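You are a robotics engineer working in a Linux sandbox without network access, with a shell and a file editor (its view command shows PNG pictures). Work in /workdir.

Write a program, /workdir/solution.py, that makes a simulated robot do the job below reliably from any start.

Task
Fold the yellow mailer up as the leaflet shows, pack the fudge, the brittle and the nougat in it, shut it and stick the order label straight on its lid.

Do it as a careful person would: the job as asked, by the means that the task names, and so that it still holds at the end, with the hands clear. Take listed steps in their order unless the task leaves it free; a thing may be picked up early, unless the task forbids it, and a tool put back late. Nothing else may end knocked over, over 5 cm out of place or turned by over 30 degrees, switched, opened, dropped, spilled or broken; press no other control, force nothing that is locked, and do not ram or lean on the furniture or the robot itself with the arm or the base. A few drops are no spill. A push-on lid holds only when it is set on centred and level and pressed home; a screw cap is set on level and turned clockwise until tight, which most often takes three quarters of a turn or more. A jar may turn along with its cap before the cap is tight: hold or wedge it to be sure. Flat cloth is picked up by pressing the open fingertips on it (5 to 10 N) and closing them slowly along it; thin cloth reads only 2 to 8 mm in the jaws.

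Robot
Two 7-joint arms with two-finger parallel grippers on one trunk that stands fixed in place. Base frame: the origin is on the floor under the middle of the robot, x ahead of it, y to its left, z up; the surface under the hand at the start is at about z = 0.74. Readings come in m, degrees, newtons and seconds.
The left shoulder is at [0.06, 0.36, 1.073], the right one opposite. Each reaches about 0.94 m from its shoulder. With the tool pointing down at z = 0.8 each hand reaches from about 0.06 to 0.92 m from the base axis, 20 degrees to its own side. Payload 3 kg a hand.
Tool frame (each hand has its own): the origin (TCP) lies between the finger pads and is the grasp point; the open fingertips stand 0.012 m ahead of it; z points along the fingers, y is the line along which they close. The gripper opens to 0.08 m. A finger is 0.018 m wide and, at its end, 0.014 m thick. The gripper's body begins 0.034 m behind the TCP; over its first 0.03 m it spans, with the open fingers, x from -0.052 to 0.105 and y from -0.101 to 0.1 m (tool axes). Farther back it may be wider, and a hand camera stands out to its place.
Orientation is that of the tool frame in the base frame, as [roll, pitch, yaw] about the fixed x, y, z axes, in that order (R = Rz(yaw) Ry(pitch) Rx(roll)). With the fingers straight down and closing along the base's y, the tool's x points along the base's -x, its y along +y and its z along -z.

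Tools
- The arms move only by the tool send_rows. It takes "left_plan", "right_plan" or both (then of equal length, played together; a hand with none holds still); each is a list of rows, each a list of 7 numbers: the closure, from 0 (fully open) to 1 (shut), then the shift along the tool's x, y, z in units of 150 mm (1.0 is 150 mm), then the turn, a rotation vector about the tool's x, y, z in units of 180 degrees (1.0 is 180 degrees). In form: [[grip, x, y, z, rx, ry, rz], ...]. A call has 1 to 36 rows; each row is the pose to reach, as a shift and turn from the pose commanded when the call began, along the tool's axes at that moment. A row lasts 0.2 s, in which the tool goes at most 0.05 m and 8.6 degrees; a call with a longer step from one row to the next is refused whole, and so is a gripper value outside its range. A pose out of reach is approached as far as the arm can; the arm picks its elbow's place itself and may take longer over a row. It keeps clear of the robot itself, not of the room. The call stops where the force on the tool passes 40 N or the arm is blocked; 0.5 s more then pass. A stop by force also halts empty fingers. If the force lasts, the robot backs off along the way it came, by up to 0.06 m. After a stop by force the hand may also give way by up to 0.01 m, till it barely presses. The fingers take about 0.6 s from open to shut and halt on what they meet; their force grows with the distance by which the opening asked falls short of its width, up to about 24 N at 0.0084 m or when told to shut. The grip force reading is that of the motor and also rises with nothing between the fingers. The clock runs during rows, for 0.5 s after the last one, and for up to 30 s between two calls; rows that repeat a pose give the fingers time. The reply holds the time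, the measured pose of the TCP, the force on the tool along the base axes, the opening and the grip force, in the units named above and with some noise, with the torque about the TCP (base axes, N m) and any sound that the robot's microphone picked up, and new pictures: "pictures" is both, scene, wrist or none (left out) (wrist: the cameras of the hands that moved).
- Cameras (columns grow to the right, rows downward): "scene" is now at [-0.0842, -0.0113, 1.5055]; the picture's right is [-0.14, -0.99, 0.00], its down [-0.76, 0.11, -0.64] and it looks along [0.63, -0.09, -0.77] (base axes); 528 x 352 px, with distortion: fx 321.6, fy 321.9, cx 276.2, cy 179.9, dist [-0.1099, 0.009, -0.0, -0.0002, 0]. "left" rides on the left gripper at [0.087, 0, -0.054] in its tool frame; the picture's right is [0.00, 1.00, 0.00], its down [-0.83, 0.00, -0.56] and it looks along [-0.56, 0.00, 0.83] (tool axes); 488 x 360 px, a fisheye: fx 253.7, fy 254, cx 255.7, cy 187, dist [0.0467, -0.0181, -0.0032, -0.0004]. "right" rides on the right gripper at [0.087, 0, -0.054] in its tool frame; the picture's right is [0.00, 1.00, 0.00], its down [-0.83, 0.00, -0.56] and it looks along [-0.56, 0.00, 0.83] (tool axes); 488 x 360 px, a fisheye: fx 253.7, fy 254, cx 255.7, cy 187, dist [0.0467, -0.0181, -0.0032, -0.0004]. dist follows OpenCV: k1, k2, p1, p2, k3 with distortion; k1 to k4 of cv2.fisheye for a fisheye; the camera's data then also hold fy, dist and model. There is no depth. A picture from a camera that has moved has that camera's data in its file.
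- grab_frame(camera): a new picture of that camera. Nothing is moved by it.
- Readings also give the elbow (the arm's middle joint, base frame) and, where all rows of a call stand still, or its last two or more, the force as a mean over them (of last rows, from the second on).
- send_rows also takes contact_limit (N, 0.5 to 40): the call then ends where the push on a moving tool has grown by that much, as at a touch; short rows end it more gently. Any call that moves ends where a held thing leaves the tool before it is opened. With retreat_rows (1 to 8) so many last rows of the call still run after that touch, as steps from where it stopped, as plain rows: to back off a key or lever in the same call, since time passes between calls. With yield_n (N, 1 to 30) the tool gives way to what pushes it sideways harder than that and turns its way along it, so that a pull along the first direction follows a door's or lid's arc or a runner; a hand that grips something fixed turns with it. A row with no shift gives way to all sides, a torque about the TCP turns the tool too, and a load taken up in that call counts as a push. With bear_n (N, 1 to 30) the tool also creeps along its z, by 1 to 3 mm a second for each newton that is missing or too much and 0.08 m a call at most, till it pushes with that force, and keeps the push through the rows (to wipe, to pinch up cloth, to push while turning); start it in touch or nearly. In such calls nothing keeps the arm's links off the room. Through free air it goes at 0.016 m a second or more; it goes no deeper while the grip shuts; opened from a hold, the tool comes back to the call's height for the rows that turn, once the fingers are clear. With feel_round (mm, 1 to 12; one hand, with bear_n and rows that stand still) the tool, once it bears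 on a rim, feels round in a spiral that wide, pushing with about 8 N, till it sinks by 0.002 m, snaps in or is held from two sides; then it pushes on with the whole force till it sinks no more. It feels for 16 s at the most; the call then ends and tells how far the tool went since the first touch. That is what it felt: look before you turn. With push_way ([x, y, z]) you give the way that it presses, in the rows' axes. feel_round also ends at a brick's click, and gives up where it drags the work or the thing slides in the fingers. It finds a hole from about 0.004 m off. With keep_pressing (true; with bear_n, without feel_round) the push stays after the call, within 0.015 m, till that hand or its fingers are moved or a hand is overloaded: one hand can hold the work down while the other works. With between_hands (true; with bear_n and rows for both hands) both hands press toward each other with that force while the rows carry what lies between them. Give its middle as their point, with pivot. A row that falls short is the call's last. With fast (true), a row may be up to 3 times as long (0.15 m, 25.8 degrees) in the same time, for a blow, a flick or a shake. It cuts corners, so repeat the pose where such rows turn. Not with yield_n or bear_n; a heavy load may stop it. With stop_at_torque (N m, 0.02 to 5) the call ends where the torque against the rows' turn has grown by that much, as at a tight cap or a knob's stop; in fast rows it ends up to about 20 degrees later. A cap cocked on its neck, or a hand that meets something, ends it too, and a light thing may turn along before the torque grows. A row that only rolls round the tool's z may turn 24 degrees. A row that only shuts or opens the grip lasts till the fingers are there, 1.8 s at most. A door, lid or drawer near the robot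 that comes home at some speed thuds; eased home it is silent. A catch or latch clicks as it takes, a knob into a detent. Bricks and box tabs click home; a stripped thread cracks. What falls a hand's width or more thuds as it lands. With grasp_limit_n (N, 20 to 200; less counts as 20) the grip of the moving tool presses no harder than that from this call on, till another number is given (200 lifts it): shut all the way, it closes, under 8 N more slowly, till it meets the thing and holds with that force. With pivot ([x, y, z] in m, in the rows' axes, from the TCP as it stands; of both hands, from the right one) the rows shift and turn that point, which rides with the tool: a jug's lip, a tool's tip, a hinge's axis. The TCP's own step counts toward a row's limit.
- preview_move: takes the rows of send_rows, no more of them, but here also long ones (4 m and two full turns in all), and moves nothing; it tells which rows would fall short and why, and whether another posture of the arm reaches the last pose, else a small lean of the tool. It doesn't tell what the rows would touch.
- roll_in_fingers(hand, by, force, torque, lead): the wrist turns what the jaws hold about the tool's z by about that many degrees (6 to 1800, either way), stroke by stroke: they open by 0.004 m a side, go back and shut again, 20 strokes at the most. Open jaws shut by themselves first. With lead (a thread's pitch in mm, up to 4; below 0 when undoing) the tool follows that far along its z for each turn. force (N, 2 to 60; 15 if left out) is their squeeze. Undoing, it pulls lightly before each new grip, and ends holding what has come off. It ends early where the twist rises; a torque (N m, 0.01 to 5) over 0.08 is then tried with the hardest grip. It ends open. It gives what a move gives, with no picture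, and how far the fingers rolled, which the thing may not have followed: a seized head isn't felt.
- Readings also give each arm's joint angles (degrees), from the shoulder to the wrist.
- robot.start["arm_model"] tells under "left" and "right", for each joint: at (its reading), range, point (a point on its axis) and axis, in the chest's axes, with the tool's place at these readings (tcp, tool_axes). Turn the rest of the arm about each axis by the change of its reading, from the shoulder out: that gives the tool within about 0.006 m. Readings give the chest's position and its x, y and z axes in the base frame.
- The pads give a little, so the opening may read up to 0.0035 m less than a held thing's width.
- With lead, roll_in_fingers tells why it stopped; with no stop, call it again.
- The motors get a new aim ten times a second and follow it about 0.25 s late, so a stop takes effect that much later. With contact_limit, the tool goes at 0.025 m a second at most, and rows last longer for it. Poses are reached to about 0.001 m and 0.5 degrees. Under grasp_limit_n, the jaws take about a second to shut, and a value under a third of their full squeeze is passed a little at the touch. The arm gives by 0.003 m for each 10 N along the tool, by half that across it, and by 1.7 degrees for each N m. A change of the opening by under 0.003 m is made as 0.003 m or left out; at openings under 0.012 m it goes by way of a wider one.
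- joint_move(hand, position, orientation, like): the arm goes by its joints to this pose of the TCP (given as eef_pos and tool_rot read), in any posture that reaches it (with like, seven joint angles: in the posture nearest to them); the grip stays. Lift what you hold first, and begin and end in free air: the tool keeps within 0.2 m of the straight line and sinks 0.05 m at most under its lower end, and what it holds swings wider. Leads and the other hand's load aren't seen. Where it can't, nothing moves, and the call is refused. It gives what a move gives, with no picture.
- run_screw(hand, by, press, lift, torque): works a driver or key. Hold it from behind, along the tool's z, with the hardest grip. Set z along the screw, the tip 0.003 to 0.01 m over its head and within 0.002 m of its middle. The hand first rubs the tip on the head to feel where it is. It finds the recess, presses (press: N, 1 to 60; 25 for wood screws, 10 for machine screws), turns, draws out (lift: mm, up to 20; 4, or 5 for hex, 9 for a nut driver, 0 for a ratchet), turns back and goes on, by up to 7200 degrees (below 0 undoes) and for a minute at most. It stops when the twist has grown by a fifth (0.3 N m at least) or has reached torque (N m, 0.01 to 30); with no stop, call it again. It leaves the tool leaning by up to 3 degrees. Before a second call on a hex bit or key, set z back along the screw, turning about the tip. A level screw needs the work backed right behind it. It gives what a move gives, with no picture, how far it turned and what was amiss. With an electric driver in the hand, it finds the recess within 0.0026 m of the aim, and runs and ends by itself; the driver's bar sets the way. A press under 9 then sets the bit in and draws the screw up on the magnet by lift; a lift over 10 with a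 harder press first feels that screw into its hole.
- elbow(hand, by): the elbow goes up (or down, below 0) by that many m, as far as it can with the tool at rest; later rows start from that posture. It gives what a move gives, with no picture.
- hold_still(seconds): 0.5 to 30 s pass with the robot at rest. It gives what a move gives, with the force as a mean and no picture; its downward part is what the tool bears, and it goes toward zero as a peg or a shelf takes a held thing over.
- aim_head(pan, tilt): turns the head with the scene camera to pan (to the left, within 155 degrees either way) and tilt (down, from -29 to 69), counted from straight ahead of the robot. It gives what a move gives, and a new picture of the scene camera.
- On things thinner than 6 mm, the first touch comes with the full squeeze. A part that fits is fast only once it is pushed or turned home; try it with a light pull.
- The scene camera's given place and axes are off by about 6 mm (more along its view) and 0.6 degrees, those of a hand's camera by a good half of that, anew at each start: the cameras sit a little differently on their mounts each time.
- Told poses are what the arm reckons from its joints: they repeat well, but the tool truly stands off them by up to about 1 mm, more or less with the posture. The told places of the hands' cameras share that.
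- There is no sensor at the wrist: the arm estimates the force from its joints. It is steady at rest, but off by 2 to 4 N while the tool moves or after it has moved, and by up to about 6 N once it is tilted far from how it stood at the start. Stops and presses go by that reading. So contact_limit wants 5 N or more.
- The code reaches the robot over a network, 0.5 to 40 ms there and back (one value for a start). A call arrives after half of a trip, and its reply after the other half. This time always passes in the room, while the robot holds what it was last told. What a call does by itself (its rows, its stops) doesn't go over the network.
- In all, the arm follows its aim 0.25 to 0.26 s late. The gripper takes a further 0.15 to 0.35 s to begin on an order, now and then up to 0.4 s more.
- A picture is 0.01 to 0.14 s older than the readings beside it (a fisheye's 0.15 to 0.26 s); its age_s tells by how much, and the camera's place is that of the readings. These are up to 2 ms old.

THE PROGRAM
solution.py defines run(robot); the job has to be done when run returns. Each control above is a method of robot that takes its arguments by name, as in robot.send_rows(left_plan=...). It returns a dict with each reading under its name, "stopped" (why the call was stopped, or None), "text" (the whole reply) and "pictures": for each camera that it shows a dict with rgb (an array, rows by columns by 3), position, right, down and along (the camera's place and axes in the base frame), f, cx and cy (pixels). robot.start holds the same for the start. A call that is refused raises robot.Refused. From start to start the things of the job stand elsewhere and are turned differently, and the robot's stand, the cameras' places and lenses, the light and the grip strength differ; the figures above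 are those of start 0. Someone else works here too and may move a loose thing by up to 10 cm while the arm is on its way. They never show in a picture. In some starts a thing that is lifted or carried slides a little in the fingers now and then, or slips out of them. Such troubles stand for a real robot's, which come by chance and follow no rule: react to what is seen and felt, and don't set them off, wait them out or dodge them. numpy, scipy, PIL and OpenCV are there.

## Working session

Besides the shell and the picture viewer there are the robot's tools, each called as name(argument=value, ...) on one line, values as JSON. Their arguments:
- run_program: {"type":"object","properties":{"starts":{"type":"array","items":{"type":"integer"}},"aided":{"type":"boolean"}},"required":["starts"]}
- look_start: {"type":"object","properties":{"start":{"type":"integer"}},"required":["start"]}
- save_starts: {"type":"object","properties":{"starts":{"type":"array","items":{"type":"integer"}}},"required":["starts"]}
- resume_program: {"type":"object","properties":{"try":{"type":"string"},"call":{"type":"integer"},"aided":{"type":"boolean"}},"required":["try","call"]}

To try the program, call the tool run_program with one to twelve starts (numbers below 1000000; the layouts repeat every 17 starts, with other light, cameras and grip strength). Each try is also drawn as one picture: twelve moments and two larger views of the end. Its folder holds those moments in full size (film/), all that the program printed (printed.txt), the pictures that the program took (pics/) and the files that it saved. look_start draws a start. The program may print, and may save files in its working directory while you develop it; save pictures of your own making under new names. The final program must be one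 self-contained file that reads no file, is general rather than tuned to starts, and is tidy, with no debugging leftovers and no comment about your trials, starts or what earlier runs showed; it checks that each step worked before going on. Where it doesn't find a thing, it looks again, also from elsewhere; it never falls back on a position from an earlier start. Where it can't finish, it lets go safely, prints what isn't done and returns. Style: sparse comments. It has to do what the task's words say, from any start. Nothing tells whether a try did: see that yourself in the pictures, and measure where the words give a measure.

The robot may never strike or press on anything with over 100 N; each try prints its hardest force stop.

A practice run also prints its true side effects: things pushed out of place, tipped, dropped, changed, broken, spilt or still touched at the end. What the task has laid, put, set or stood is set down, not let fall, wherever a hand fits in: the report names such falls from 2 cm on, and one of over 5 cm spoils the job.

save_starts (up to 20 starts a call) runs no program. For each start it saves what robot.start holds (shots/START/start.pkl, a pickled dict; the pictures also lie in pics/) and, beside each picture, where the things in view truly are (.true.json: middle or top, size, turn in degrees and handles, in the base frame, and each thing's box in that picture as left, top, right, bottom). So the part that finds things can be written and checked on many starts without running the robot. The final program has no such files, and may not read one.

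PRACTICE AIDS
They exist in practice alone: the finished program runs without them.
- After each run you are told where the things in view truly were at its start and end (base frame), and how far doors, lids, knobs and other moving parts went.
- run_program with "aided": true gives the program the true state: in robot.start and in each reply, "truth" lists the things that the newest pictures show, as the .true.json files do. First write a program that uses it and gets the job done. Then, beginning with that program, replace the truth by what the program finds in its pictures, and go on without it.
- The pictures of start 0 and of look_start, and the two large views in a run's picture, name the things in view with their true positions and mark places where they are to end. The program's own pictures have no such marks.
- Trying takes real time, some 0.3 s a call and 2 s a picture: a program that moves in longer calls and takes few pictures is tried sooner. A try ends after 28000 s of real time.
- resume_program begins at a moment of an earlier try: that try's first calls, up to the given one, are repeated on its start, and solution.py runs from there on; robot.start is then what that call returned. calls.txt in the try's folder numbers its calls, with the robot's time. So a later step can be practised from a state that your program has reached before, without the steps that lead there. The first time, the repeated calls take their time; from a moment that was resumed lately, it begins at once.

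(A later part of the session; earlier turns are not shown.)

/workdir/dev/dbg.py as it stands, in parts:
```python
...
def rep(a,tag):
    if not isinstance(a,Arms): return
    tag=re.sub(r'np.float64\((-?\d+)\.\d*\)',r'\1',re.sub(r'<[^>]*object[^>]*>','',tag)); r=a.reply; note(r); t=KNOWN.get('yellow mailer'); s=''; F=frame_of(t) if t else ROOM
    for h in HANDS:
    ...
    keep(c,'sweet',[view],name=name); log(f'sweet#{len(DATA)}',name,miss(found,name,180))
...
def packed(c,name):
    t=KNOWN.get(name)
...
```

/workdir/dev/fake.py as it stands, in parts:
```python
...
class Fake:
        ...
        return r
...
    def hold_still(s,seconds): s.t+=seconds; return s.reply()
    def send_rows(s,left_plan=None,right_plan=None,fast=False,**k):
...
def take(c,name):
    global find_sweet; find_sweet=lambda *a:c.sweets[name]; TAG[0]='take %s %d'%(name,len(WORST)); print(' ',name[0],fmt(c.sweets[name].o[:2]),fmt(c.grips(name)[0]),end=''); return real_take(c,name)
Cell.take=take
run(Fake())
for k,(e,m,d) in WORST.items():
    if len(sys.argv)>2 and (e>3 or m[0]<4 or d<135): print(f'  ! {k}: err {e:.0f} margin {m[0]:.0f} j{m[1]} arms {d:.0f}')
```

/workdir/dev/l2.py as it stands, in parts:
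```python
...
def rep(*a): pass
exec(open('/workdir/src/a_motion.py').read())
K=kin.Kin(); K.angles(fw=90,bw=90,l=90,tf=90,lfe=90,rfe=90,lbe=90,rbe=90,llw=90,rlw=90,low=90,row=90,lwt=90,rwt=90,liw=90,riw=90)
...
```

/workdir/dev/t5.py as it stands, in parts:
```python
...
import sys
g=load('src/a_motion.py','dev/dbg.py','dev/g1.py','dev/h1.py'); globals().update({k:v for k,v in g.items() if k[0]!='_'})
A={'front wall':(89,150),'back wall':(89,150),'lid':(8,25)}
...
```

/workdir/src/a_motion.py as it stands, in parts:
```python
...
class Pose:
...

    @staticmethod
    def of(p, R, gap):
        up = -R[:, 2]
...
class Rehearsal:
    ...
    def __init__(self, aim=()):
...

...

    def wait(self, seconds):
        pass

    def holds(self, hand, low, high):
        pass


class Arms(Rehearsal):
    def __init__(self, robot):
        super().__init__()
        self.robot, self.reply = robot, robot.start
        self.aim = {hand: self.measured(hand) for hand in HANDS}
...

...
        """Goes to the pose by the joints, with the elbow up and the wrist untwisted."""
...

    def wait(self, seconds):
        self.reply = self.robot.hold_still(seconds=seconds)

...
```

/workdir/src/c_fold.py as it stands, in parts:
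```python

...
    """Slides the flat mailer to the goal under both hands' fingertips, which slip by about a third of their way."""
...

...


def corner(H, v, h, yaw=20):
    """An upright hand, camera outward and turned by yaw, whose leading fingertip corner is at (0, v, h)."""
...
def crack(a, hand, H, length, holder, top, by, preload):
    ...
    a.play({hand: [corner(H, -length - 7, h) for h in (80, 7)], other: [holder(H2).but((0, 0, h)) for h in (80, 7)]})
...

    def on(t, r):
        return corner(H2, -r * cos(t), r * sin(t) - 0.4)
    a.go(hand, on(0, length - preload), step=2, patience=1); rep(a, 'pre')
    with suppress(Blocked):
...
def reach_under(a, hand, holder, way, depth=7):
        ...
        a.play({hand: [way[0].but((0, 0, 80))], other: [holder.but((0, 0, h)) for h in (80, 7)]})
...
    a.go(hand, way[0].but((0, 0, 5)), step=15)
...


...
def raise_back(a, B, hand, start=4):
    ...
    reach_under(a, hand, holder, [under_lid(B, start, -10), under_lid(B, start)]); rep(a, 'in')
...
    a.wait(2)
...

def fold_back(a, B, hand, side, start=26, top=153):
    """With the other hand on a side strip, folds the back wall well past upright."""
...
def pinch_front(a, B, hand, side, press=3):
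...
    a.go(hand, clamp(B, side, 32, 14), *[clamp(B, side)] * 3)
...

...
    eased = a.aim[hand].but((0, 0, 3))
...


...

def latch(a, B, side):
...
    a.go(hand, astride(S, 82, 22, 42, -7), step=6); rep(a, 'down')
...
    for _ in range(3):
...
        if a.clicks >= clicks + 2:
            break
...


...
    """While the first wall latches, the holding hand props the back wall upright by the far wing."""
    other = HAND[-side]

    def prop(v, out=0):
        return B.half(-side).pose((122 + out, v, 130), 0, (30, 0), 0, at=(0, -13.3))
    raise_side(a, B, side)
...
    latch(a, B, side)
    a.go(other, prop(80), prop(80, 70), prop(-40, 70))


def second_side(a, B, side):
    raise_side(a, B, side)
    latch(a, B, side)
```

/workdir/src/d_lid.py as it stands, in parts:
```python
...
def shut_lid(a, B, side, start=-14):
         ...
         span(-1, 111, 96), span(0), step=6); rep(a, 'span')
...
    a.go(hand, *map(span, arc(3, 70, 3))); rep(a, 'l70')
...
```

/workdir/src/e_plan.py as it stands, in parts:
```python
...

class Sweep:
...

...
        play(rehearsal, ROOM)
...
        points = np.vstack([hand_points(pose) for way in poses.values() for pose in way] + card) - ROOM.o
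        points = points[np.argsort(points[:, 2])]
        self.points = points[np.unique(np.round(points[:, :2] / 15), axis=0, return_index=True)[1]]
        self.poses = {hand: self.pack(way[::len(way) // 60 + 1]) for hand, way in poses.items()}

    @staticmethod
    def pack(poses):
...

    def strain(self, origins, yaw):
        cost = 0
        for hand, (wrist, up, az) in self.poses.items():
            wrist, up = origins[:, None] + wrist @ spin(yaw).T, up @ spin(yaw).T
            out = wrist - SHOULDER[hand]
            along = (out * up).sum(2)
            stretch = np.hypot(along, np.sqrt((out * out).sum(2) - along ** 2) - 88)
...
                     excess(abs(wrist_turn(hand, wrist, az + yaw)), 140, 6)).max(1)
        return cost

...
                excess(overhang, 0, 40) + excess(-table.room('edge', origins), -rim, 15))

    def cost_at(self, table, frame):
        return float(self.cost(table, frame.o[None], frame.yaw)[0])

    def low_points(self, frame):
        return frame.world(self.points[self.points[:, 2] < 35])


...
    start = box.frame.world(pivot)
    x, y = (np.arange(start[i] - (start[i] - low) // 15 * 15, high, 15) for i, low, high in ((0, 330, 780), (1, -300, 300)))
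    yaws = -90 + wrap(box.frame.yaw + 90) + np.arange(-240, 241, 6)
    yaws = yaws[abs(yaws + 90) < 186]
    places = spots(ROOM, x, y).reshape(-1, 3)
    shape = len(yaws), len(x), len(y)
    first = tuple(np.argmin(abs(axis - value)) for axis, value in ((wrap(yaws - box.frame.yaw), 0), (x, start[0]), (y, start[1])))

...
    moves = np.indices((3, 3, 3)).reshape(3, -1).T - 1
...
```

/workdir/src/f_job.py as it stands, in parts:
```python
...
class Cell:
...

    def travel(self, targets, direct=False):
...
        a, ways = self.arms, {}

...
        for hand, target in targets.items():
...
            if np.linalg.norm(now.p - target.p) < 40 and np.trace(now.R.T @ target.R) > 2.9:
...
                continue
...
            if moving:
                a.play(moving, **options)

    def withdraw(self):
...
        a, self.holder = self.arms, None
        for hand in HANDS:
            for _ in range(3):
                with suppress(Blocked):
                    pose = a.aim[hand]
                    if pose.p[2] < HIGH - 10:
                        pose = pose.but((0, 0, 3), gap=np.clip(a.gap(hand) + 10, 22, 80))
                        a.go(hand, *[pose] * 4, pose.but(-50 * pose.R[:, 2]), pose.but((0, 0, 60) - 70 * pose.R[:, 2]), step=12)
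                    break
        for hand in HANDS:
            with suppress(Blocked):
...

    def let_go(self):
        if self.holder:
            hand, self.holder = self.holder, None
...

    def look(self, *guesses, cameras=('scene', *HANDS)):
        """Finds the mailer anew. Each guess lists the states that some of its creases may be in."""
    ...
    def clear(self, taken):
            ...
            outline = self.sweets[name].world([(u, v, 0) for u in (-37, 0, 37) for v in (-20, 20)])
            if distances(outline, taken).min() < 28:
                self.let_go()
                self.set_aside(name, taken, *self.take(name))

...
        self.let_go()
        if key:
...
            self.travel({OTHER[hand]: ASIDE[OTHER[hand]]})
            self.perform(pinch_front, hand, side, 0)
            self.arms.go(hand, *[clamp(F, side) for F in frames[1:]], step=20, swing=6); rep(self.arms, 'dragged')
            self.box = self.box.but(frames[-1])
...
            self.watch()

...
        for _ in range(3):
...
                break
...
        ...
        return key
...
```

```bash
cd /workdir; python - <<'E'
exec(open('dev/ed.py').read())
sub('src/c_fold.py',
("""    a.go(hand, corner(H, -length - 7, -0.4), corner(H, -length + 2, -0.4), step=2.5)
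    a.go(other, holder(H2).but((0, 0, -7)), step=2.2); rep(a, 'hold')
""","""    a.go(hand, corner(H, -length - 7, -0.4), corner(H, -length + 2, -0.4), step=2.2, patience=2)
    a.go(other, holder(H2).but((0, 0, -7)), step=1.6, patience=3); rep(a, 'hold')
"""),
("a.go(hand, on(0, length - preload), step=2); rep","a.go(hand, on(0, length - preload), step=2, patience=1); rep"),
("a.go(other, holder.but((0, 0, -depth)), step=2.2); rep(a, 'hold')","a.go(other, holder.but((0, 0, -depth)), step=1.6, patience=3); rep(a, 'hold')"),
("    a.go(hand, way[0], step=2.5)\n    a.go(hand, *way[1:], step=6)\n","    a.go(hand, way[0], step=2.5, patience=1)\n    a.go(hand, *way[1:], step=6, patience=1)\n"),
("    a.go(hand, *[under_lid(B, t) for t in np.r_[arc(4, 30, 2), arc(33, 60, 3), arc(64, 84, 4)] if t > start]); rep(a, 'b84')",
 "    a.play({hand: [under_lid(B, t) for t in np.r_[arc(4, 30, 2), arc(33, 60, 3), arc(64, 84, 4)] if t > start],\n            OTHER[hand]: [a.aim[OTHER[hand]]]}, patience=2); rep(a, 'b84')"),
("start=26, top=154","start=26, top=153"),
("    a.go(hand, clamp(B, side, 100, 40, 4), clamp(B, side, 32, 40, 4))","    a.go(hand, clamp(B, side, 80, 40, 55), clamp(B, side, 70, 40, 4), clamp(B, side, 32, 40, 4))"),
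("""def release(a, hand):
    eased = a.aim[hand].but((0, 0, 3))
    a.go(hand, eased, *[eased.but(gap=36)] * 3, eased.but((*eased.lean, 66), gap=36))
""","""def release(a, B, hand):
    eased = a.aim[hand].but((0, 0, 3))
    above = eased.but((*eased.lean * 0.7, 40), gap=36)
    a.go(hand, eased, *[eased.but(gap=36)] * 3, above, above.but(B.R @ (0, -45, 20)))
"""),
("def corner(H","""def shove(a, B, goal):
    \"\"\"Slides the flat mailer to the goal under both hands' fingertips, which slip by about a third of their way.\"\"\"
    start, end = (F.world((0, 48, 0)) for F in (B, goal))

    def at(t, h):
        middle, turned = start + (1.5 * t - 0.25) * (end - start), 1.5 * (t - 0.5) * wrap(goal.yaw - B.yaw)
        return {hand: Frame(middle, turned - 90 * SIDE[hand]).pose((112, 0, CARD + h), 0, (10, 0), 0, at=(8.75, 0)) for hand in HANDS}
    for stations, step in (([(0, 70), (0, 5)], 45), ([(0, -5)], 1.6), ([(t, -5) for t in np.linspace(0, 1, 6)], 10), ([(1, 70)], 45)):
        a.play({hand: [at(*station)[hand] for station in stations] for hand in HANDS}, step=step, patience=2); rep(a, 'shove')


def corner(H"""))
cut('src/c_fold.py','def latch','''def latch(a, B, side):
    """Takes the inner wall down, squeezes it to the outer one and presses until its tabs click into the slots."""
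    S, hand, clicks = B.half(side), HAND[side], a.clicks
    a.go(hand, astride(S, 82, 22, 42, -7), step=6); rep(a, 'down')
    a.go(hand, *[astride(S, 100.5 - gap / 2, 22, gap, -7) for gap in (35, 28, 21, 14, 14)]); rep(a, 'near')
    for _ in range(3):
        a.go(hand, *[astride(S, 95, 22, 0, -3)] * 6); rep(a, 'shut')
        a.go(hand, astride(S, 95, 11, 0, -3), step=1.6, patience=1); rep(a, 'pressed')
        a.go(hand, *[astride(S, 95, 12, 20)] * 5, patience=1); rep(a, 'opened')
        a.go(hand, astride(S, 95, 8, 20), step=1.6, patience=1); rep(a, 'home')
        a.go(hand, astride(S, 95, 22, 20), step=5)
        if a.clicked(clicks + 2):
            break
    a.go(hand, astride(S, 93, 90, 30))


def first_side(a, B, side, lid=0):
    """While the first wall latches, the holding hand props the back wall upright by the far wing."""
    other = HAND[-side]

    def prop(v, out=0):
        return B.half(-side).pose((122 + out, v, 130), 0, (30, 0), 0, at=(0, -13.3))
    raise_side(a, B, side)
    release(a, B, other)
    a.go(other, prop(-60, 70), prop(115, 70), prop(115))
    a.go(other, *[prop(46 - 70 * sin(lid))] * 2, step=8); rep(a, 'poked')
    latch(a, B, side)
    a.go(other, prop(80), prop(80, 70), prop(-40, 70))


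def second_side(a, B, side):
    raise_side(a, B, side)
    latch(a, B, side)
''')
sub('src/a_motion.py',("self.aim, self.steps = dict(aim), []","self.aim, self.steps, self.clicks = dict(aim), [], 0"),
("""    def holds(self, hand, low, high):
        pass
""","""    def holds(self, hand, low, high):
        pass

    def clicked(self, count):
        return self.clicks >= count
"""),("self.robot, self.reply, self.clicks = robot, robot.start, 0","self.robot, self.reply = robot, robot.start"))
sub('src/c_fold.py',("a.clicked(clicks + 2)","a.clicks >= clicks + 2"))
sub('src/a_motion.py',("""
    def clicked(self, count):
        return self.clicks >= count
""",""))
sub('src/d_lid.py',("    release(a, HAND[-side])\n    a.go(HAND[-side], side_grip(B, -side, 150, 40, 40).but(S.R @ (-130, 0, 0)))","    release(a, B, HAND[-side])\n    a.go(HAND[-side], side_grip(B, -side, 150, 40, 60).but(S.R @ (-110, 0, 0)))"))
cut('src/e_plan.py','class Sweep','''class Sweep:
    """The room and the reach that the gestures play(arms, frame) need, and the headings at which the arms suit them."""

    def __init__(self, play, folds=None, yaw=0, slack=180):
        self.yaw, self.slack, rehearsal = yaw, slack, Rehearsal()
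        play(rehearsal, ROOM)
        poses = {hand: list({id(s[hand]): s[hand] for s in rehearsal.steps if hand in s}.values()) for hand in rehearsal.aim}
        card = [face[0] for face in Mailer(ROOM, folds).faces()] if folds else []
        points = np.vstack([hand_points(pose) for way in poses.values() for pose in way] + card) - ROOM.o
        points = points[np.argsort(points[:, 2])]
        self.points = points[np.unique(np.round(points[:, :2] / 15), axis=0, return_index=True)[1]]
        self.poses = {hand: self.pack(way[::len(way) // 60 + 1]) for hand, way in poses.items()}

''','    @staticmethod\n    def pack')
cut('src/e_plan.py','    def strain','''    def strain(self, origins, yaw):
        cost = 0
        for hand, (wrist, up, az) in self.poses.items():
            wrist, up = origins[:, None] + wrist @ spin(yaw).T, up @ spin(yaw).T
            out = wrist - SHOULDER[hand]
            along = (out * up).sum(2)
            stretch = np.hypot(along, np.sqrt((out * out).sum(2) - along ** 2) - 88)
            cost += (excess(stretch, 680, 12) + excess(-stretch, -270, 30) + excess(-wrist[..., 0], -270, 20) +
                     excess(abs(wrist_turn(hand, wrist, az + yaw)), 140, 6)).max(1)
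        return cost

    def cost(self, table, origins, yaw, wanted=30, rim=110):
        askew = excess(abs(wrap(yaw - self.yaw)), self.slack, 4)
        if askew > 50:
            return np.full(len(origins), 1e4 + askew)
        overhang = -table.room('edge', origins[:, None] + self.points[self.points[:, 2] < 8] @ spin(yaw).T).min(1, initial=999)
        return (askew + self.strain(origins, yaw) + excess(-self.clearance(table, origins, yaw), -wanted, 6) +
                excess(overhang, 0, 40) + excess(-table.room('edge', origins), -rim, 15))

    def cost_at(self, table, frame):
        return float(self.cost(table, frame.o[None], frame.yaw)[0])

    def low_points(self, frame):
        return frame.world(self.points[self.points[:, 2] < 35])


def plan_drag(table, box, goals, holds):
    """The cheapest way to bring the mailer to where one of the goals has room: the hold's key and the frames on the way."""
    pivot = np.array([0, 0 if box.folds['back'] > 60 else 48, 0])
    start = box.frame.world(pivot)
    x, y = (np.arange(start[i] - (start[i] - low) // 15 * 15, high, 15) for i, low, high in ((0, 330, 780), (1, -300, 300)))
    yaws = -90 + wrap(box.frame.yaw + 90) + np.arange(-240, 241, 6)
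    yaws = yaws[abs(yaws + 90) < 186]
    places = spots(ROOM, x, y).reshape(-1, 3)
    shape = len(yaws), len(x), len(y)
    first = tuple(np.argmin(abs(axis - value)) for axis, value in ((wrap(yaws - box.frame.yaw), 0), (x, start[0]), (y, start[1])))

    def costs(sweep):
        return np.array([sweep.cost(table, places - spin(yaw) @ pivot, yaw) for yaw in yaws]).reshape(shape)
    ends, best = np.min([costs(goal) for goal in goals], 0) + excess(abs(y), 30, 150), (np.inf,)
    moves = np.indices((3, 3, 3)).reshape(3, -1).T - 1
    lengths = 0.06 * np.linalg.norm(moves * (1.5, 1, 1), axis=1)
    for key, hold in holds.items():
        toll = 0.2 * costs(hold)
        total = np.full(shape, 1e6)
        total[first] = 5 * toll[first]
        for _ in range(70):
            total = np.minimum(total, ndimage.grey_erosion(total, structure=-lengths.reshape(3, 3, 3), mode='nearest') + toll)
        price, way = (total + ends).min(), [np.array(np.unravel_index((total + ends).argmin(), shape))]
        if price < best[0]:
            while tuple(way[-1]) != first:
                near = np.clip(way[-1] + moves, 0, np.array(shape) - 1)
                way.append(near[np.argmin(total[tuple(near.T)] + lengths + 1e6 * (near == way[-1]).all(1))])
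            way = np.array([(x[i], y[j], yaws[k]) for k, i, j in way[::-1]])
            way[1:-1] = (way[:-2] + way[1:-1] + way[2:]) / 3
            best = price, key, [Frame(np.array([*p, TABLE]) - spin(yaw) @ pivot, yaw) for *p, yaw in way]
    return best[1:]
''')
cut('src/f_job.py','    def travel','''    def travel(self, targets, direct=False):
        """Takes hands up and apart, turns them where they have room, and brings them down on their targets."""
        a, ways = self.arms, {}

        def above(hand, pose, other):
            spread = max(0, 260 - SIDE[hand] * (other.p[1] - pose.p[1])) / len(targets)
            return [pose.but((0, 0, np.clip(HIGH - pose.p[2], 0, 40))),
                    Pose((pose.p[0], pose.p[1] - SIDE[hand] * spread, max(pose.p[2], HIGH)), pose.az, gap=pose.gap)]
        for hand, target in targets.items():
            now, other = a.aim[hand], OTHER[hand]
            if np.linalg.norm(now.p - target.p) < 40 and np.trace(now.R.T @ target.R) > 2.9:
                ways[hand] = [now] * 5 + [target]
                continue
            near, over = above(hand, target, targets.get(other, a.aim[other]))
            turn_at = over if direct or abs(wrap(target.az - now.az)) < 30 else over.but(p=self.station(hand).p)
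            ways[hand] = [*above(hand, now, a.aim[other]), turn_at, over, near, target]
        for i, options in ((0, {}), (2, dict(step=90, swing=20, fast=True)), (4, {})):
            moving = {hand: way[i:i + 2] for hand, way in ways.items()
                      if any(np.linalg.norm(q.p - a.aim[hand].p) + abs(wrap(q.az - a.aim[hand].az)) > 0.1 for q in way[i:i + 2])}
            if moving:
                a.play(moving, **options)

    def withdraw(self):
        """Lets go of whatever the fingers hold, draws both hands back and gives the arms their plain posture."""
        a, self.holder = self.arms, None
        for hand in HANDS:
            for _ in range(3):
                with suppress(Blocked):
                    pose = a.aim[hand]
                    if pose.p[2] < HIGH - 10:
                        pose = pose.but((0, 0, 3), gap=np.clip(a.gap(hand) + 10, 22, 80))
                        a.go(hand, *[pose] * 4, pose.but(-50 * pose.R[:, 2]), pose.but((0, 0, 60) - 70 * pose.R[:, 2]), step=12)
                    break
        for hand in HANDS:
            with suppress(Blocked):
                self.travel({hand: self.station(hand).but((0, 0, 50), az=a.aim[hand].az)})
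            a.unwind(hand, self.station(hand).but((0, 0, 50)))

    def let_go(self):
        if self.holder:
            hand, self.holder = self.holder, None
            release(self.arms, self.box.frame, hand)

    def persist(self, action, *arguments, tries=3):
        """Plays the action anew, from free hands, when it is cut short."""
        for _ in range(tries - 1):
            try:
                return action(*arguments)
            except Blocked as trouble:
                log('BLOCKED', trouble)
                self.withdraw()
        return action(*arguments)

    def watch(self, *guesses):
        def action():
            self.travel({hand: self.station(hand) for hand in HANDS if hand != self.holder})
            self.look(*guesses)
        self.persist(action)

''','    def look(')
cut('src/f_job.py','    def bring','''    def move_mailer(self, key, frames):
        if key:
            hand, side = key
            self.travel({OTHER[hand]: ASIDE[OTHER[hand]]})
            self.perform(pinch_front, hand, side, 0)
            self.arms.go(hand, *[clamp(F, side) for F in frames[1:]], step=20, swing=6); rep(self.arms, 'dragged')
            self.box = self.box.but(frames[-1])
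            release(self.arms, self.box.frame, hand)
            return self.watch()
        while frames:
            last = max([0] + [i for i, F in enumerate(frames) if apart(F, frames[0]) < 125 and abs(wrap(F.yaw - frames[0].yaw)) < 31])
            self.perform(shove, frames[last])
            self.box, frames = self.box.but(frames[last]), frames[last + 1:]
            self.watch()

    def bring(self, goals):
        """Moves the mailer to where one of the goals has room, clears the sweets from there and returns the goal's key."""
        def costs(frame):
            return {key: goal.cost_at(self.table, frame) for key, goal in goals.items()}
        enough = 1.5
        for _ in range(3):
            if min(costs(self.box.frame).values()) < enough:
                break
            holds = {None: Sweep(lambda a, B: None, self.box.folds)} if self.box.folds['front'] < 60 else {
                (hand, side): Sweep(lambda a, B: a.go(hand, clamp(B, side)), self.box.folds) for hand in HANDS for side in (1, -1)}
            hold, frames = plan_drag(self.table, self.box, goals.values(), holds)
            ends = costs(frames[-1])
            enough = min(ends.values()) + 2
            planned(self, hold, frames, ends, min(costs(self.box.frame).values()))
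            if min(costs(self.box.frame).values()) > enough:
                self.clear(np.vstack([holds[hold].low_points(F) for F in frames] + [goals[min(ends, key=ends.get)].low_points(frames[-1])]))
                self.move_mailer(hold, frames)
        key = min(goals, key=costs(self.box.frame).get)
        self.clear(goals[key].low_points(self.box.frame))
        return key

''','    def hold(')
sub('src/f_job.py',("            if distances(outline, taken).min() < 28:\n","            if distances(outline, taken).min() < 28:\n                self.let_go()\n"),
("""        if key:
            hand, side = key
""","""        self.let_go()
        if key:
            hand, side = key
"""))
sub('src/a_motion.py',("""    def wait(self, seconds):
        self.reply""","""    def unwind(self, hand, pose):
        \"\"\"Goes to the pose by the joints, with the elbow up and the wrist untwisted.\"\"\"
        out = pose.p - SHOULDER[hand]
        with suppress(self.robot.Refused):
            self.reply = self.robot.joint_move(hand=hand, position=(pose.p / 1000).tolist(), like=[float(heading(out)), 0, 0, 120, 0, 60, 0],
                                               orientation=Rotation.from_matrix(pose.R).as_euler('xyz', degrees=True).tolist())
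            self.aim[hand] = self.measured(hand).but(gap=self.aim[hand].gap); rep(self, '== unwound')

    def wait(self, seconds):
        self.reply"""))
cut('src/g_steps.py','def last_gestures','''def wall_gestures(hand, side):
    def play(a, B):
        crack_front(a, B, OTHER[hand])
        raise_front(a, B, OTHER[hand])
        crack_back(a, B, hand)
        raise_back(a, B, hand)
        fold_back(a, B, hand, side)
    return Sweep(play, {'front': 0}, 90 + 90 * SIDE[hand], 16)


def side_gestures(side, folds):
    def play(a, B):
        pinch_front(a, B, HAND[-side], -side)
        for gesture in (back_ear, front_ear, lean_lid, first_side if side > 0 else second_side):
            gesture(a, B, side)
    return Sweep(play, folds, -90, 4)


def lid_gestures(folds):
    def play(a, B):
        for side in (1, -1):
            pinch_side(a, B, -side)
            turn_wing(a, B, side)
            squeeze_wing(a, B, side)
        bend_flap(a, B, 1)
        shut_lid(a, B, 1)
        lay_label(a, B.sub(*LABEL_PLACE), 'right')
    return Sweep(play, folds, -90, 4)


''','class Job')
cut('src/g_steps.py','    def fold_front_wall','''    def place_for_walls(self):
        return self.bring({(hand, side): wall_gestures(hand, side) for hand in HANDS for side in (1, -1)})

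    def fold_front_wall(self):
        def attempt(folds, n):
            hand = OTHER[self.place_for_walls()[0]]
            if folds['front'] < 10:
                self.perform(crack_front, hand)
                raise_front(self.arms, self.box.frame, hand)
            else:
                self.perform(raise_front, hand, folds['front'])
        self.until(lambda folds: folds['front'] > 75, attempt,
                   [{'front': t, **ears('front', -26 * (t > 80))} for t in arc(0, 98, 7)])

    def fold_back_wall(self):
        tops = iter((153, 157, 160, 160, 160, 160))

        def attempt(folds, n):
            (hand, side), edge = self.place_for_walls(), edge_angle(folds)
            if edge > 18:
                self.perform(fold_back, hand, side, edge - 6, next(tops))
            elif edge > 4:
                self.perform(raise_back, hand, edge)
            else:
                self.perform(crack_back, hand)
                raise_back(self.arms, self.box.frame, hand)
        self.until(lambda folds: folds['back'] > 76, attempt,
                   [{'back': t, 'lid': 6 * (t > 10), **ears('back', -20 * (t > 78))} for t in arc(0, 98, 3.5)], tries=6)

    def place(self, goal):
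        self.persist(lambda: (self.watch(), self.bring({None: goal})))

    def fold_side_walls(self):
        for side in (1, -1):
            self.place(side_gestures(side, self.box.folds))
            self.fold_side(side)
        self.let_go()
        self.place(lid_gestures(self.box.folds))

''','    def fold_side(')
sub('src/g_steps.py',("""            hold()
            self.perform(first_side if side > 0 else second_side, side)
            if side > 0:
                self.holder = None
""","""            hold()
            if side > 0:
                self.perform(first_side, side, folds['lid'])
                self.holder = None
            else:
                self.perform(second_side, side)
"""))
cut('dev/dbg.py','def planned','''def planned(c,hold,frames,costs,now):
    log(f'plan rt={time.time()-T0:.0f}',hold,len(frames),fmt([*frames[-1].o[:2],frames[-1].yaw]),min(costs,key=costs.get),'%.1f now %.1f'%(min(costs.values()),now))
''','def packed')
sub('dev/dbg.py',("tag=tag","tag=tag")) if 0 else None
sub('dev/dbg.py',("    r=a.reply; note(r);","    tag=re.sub(r'np.float64\\((-?\\d+)\\.\\d*\\)',r'\\1',re.sub(r'<[^>]*object[^>]*>','',tag)); r=a.reply; note(r);"))
sub('dev/fake.py',("    def hold_still","    def joint_move(s,**k): raise s.Refused()\n    def hold_still"),("for k,(e,m,d) in WORST.items():\n    if e>3 or m[0]<4 or d<135","for k,(e,m,d) in WORST.items():\n    if len(sys.argv)>2 and (e>3 or m[0]<4 or d<135)"),("'plan','####',","'plan',"),
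("print(' take',name,fmt(c.sweets[name].o[:2]),[fmt(g) for g in c.grips(name)[:2]])","print(' ',name[0],fmt(c.sweets[name].o[:2]),fmt(c.grips(name)[0]),end='')"))
E
./mk dev/o.py; for n in 0 11; do python dev/fake.py /workdir/runs/057_start$n/cell0.pkl > /tmp/f$n.txt 2>&1 & done; wait; for n in 1 3; do python dev/fake.py /workdir/runs/057_start$n/cell0.pkl > /tmp/f$n.txt 2>&1 & done; wait; tail -n 12 /tmp/f{0,11,1,3}.txt | cut -c1-200
```

```text
==> /tmp/f0.txt <==
plan rt=5 None 11 [648,-94,13] ('left', 1) 0.0 now 10160.0
  n [636,234] [0.1,90,40]  b [561,168] [0.2,160,40]  f [444,135] [0.3,180,40]plan rt=12 ('left', -1) 18 [543,26,-89] None 0.0 now 10607.5
  f [540,475] [0.1,180,40]  b [435,415] [0.1,160,40]  n [675,415] [0.2,90,40]
==> /tmp/f11.txt <==
plan rt=4 None 9 [582,-13,14] ('left', 1) 0.0 now 10098.4
  f [450,294] [0.3,40,40]  n [699,177] [0.1,160,40]plan rt=9 ('left', -1) 18 [522,32,-88] None 0.0 now 10621.0
  f [630,415] [0.3,220,40]  b [783,306] [6.1,170,70]  b [705,400] [0.2,80,40]  n [690,520] [0.0,160,40]
==> /tmp/f1.txt <==
plan rt=5 None 12 [543,85,-164] ('right', 1) 0.0 now 10274.1
  f [522,351] [0.2,60,40]  b [651,243] [0.2,60,40]plan rt=10 ('left', -1) 13 [498,130,-92] None 0.4 now 10304.3
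  f [480,445] [0.3,60,40]  b [645,400] [0.3,60,40]plan rt=14 ('left', -1) 8 [543,25,-86] None 0.0 now 17.2
  f [375,565] [0.2,240,40]  b [645,535] [0.3,240,40]  n [366,324] [0.7,130,40]
==> /tmp/f3.txt <==
plan rt=6 None 7 [644,42,-163] ('right', -1) 0.0 now 10083.4
plan rt=12 ('left', -1) 12 [509,102,-97] None 0.8 now 10301.6
  n [663,330] [3.3,100,40]  f [519,267] [0.0,130,40]  f [525,460] [0.1,130,40]plan rt=17 ('left', -1) 5 [554,42,-85] None 0.0 now 22.1
  f [480,580] [0.1,130,40]  b [744,369] [0.4,60,40]  n [645,430] [0.1,100,40]
```

```bash
cd /workdir; ls; wc -l src/* solution.py; cat mk; ls runs | tail -8
```

```text
__pycache__
dev
lf
lg
mk
pics
runs
shots
solution.py
src
start0
v
   210 src/a_motion.py
   239 src/b_vision.py
   110 src/b_vthings.py
   236 src/c_fold.py
   187 src/d_lid.py
    99 src/e_plan.py
   273 src/f_job.py
   234 src/g_steps.py
  1660 solution.py
  3248 total
#!/bin/bash
cd /workdir; cat src/a_motion.py src/b_vision.py src/b_vthings.py src/[c-z]_*.py dev/dbg.py "$@" > solution.py; python dev/check.py solution.py
056_start14
057_start0
057_start1
057_start11
057_start14
057_start3
057_start9
058_start9
```

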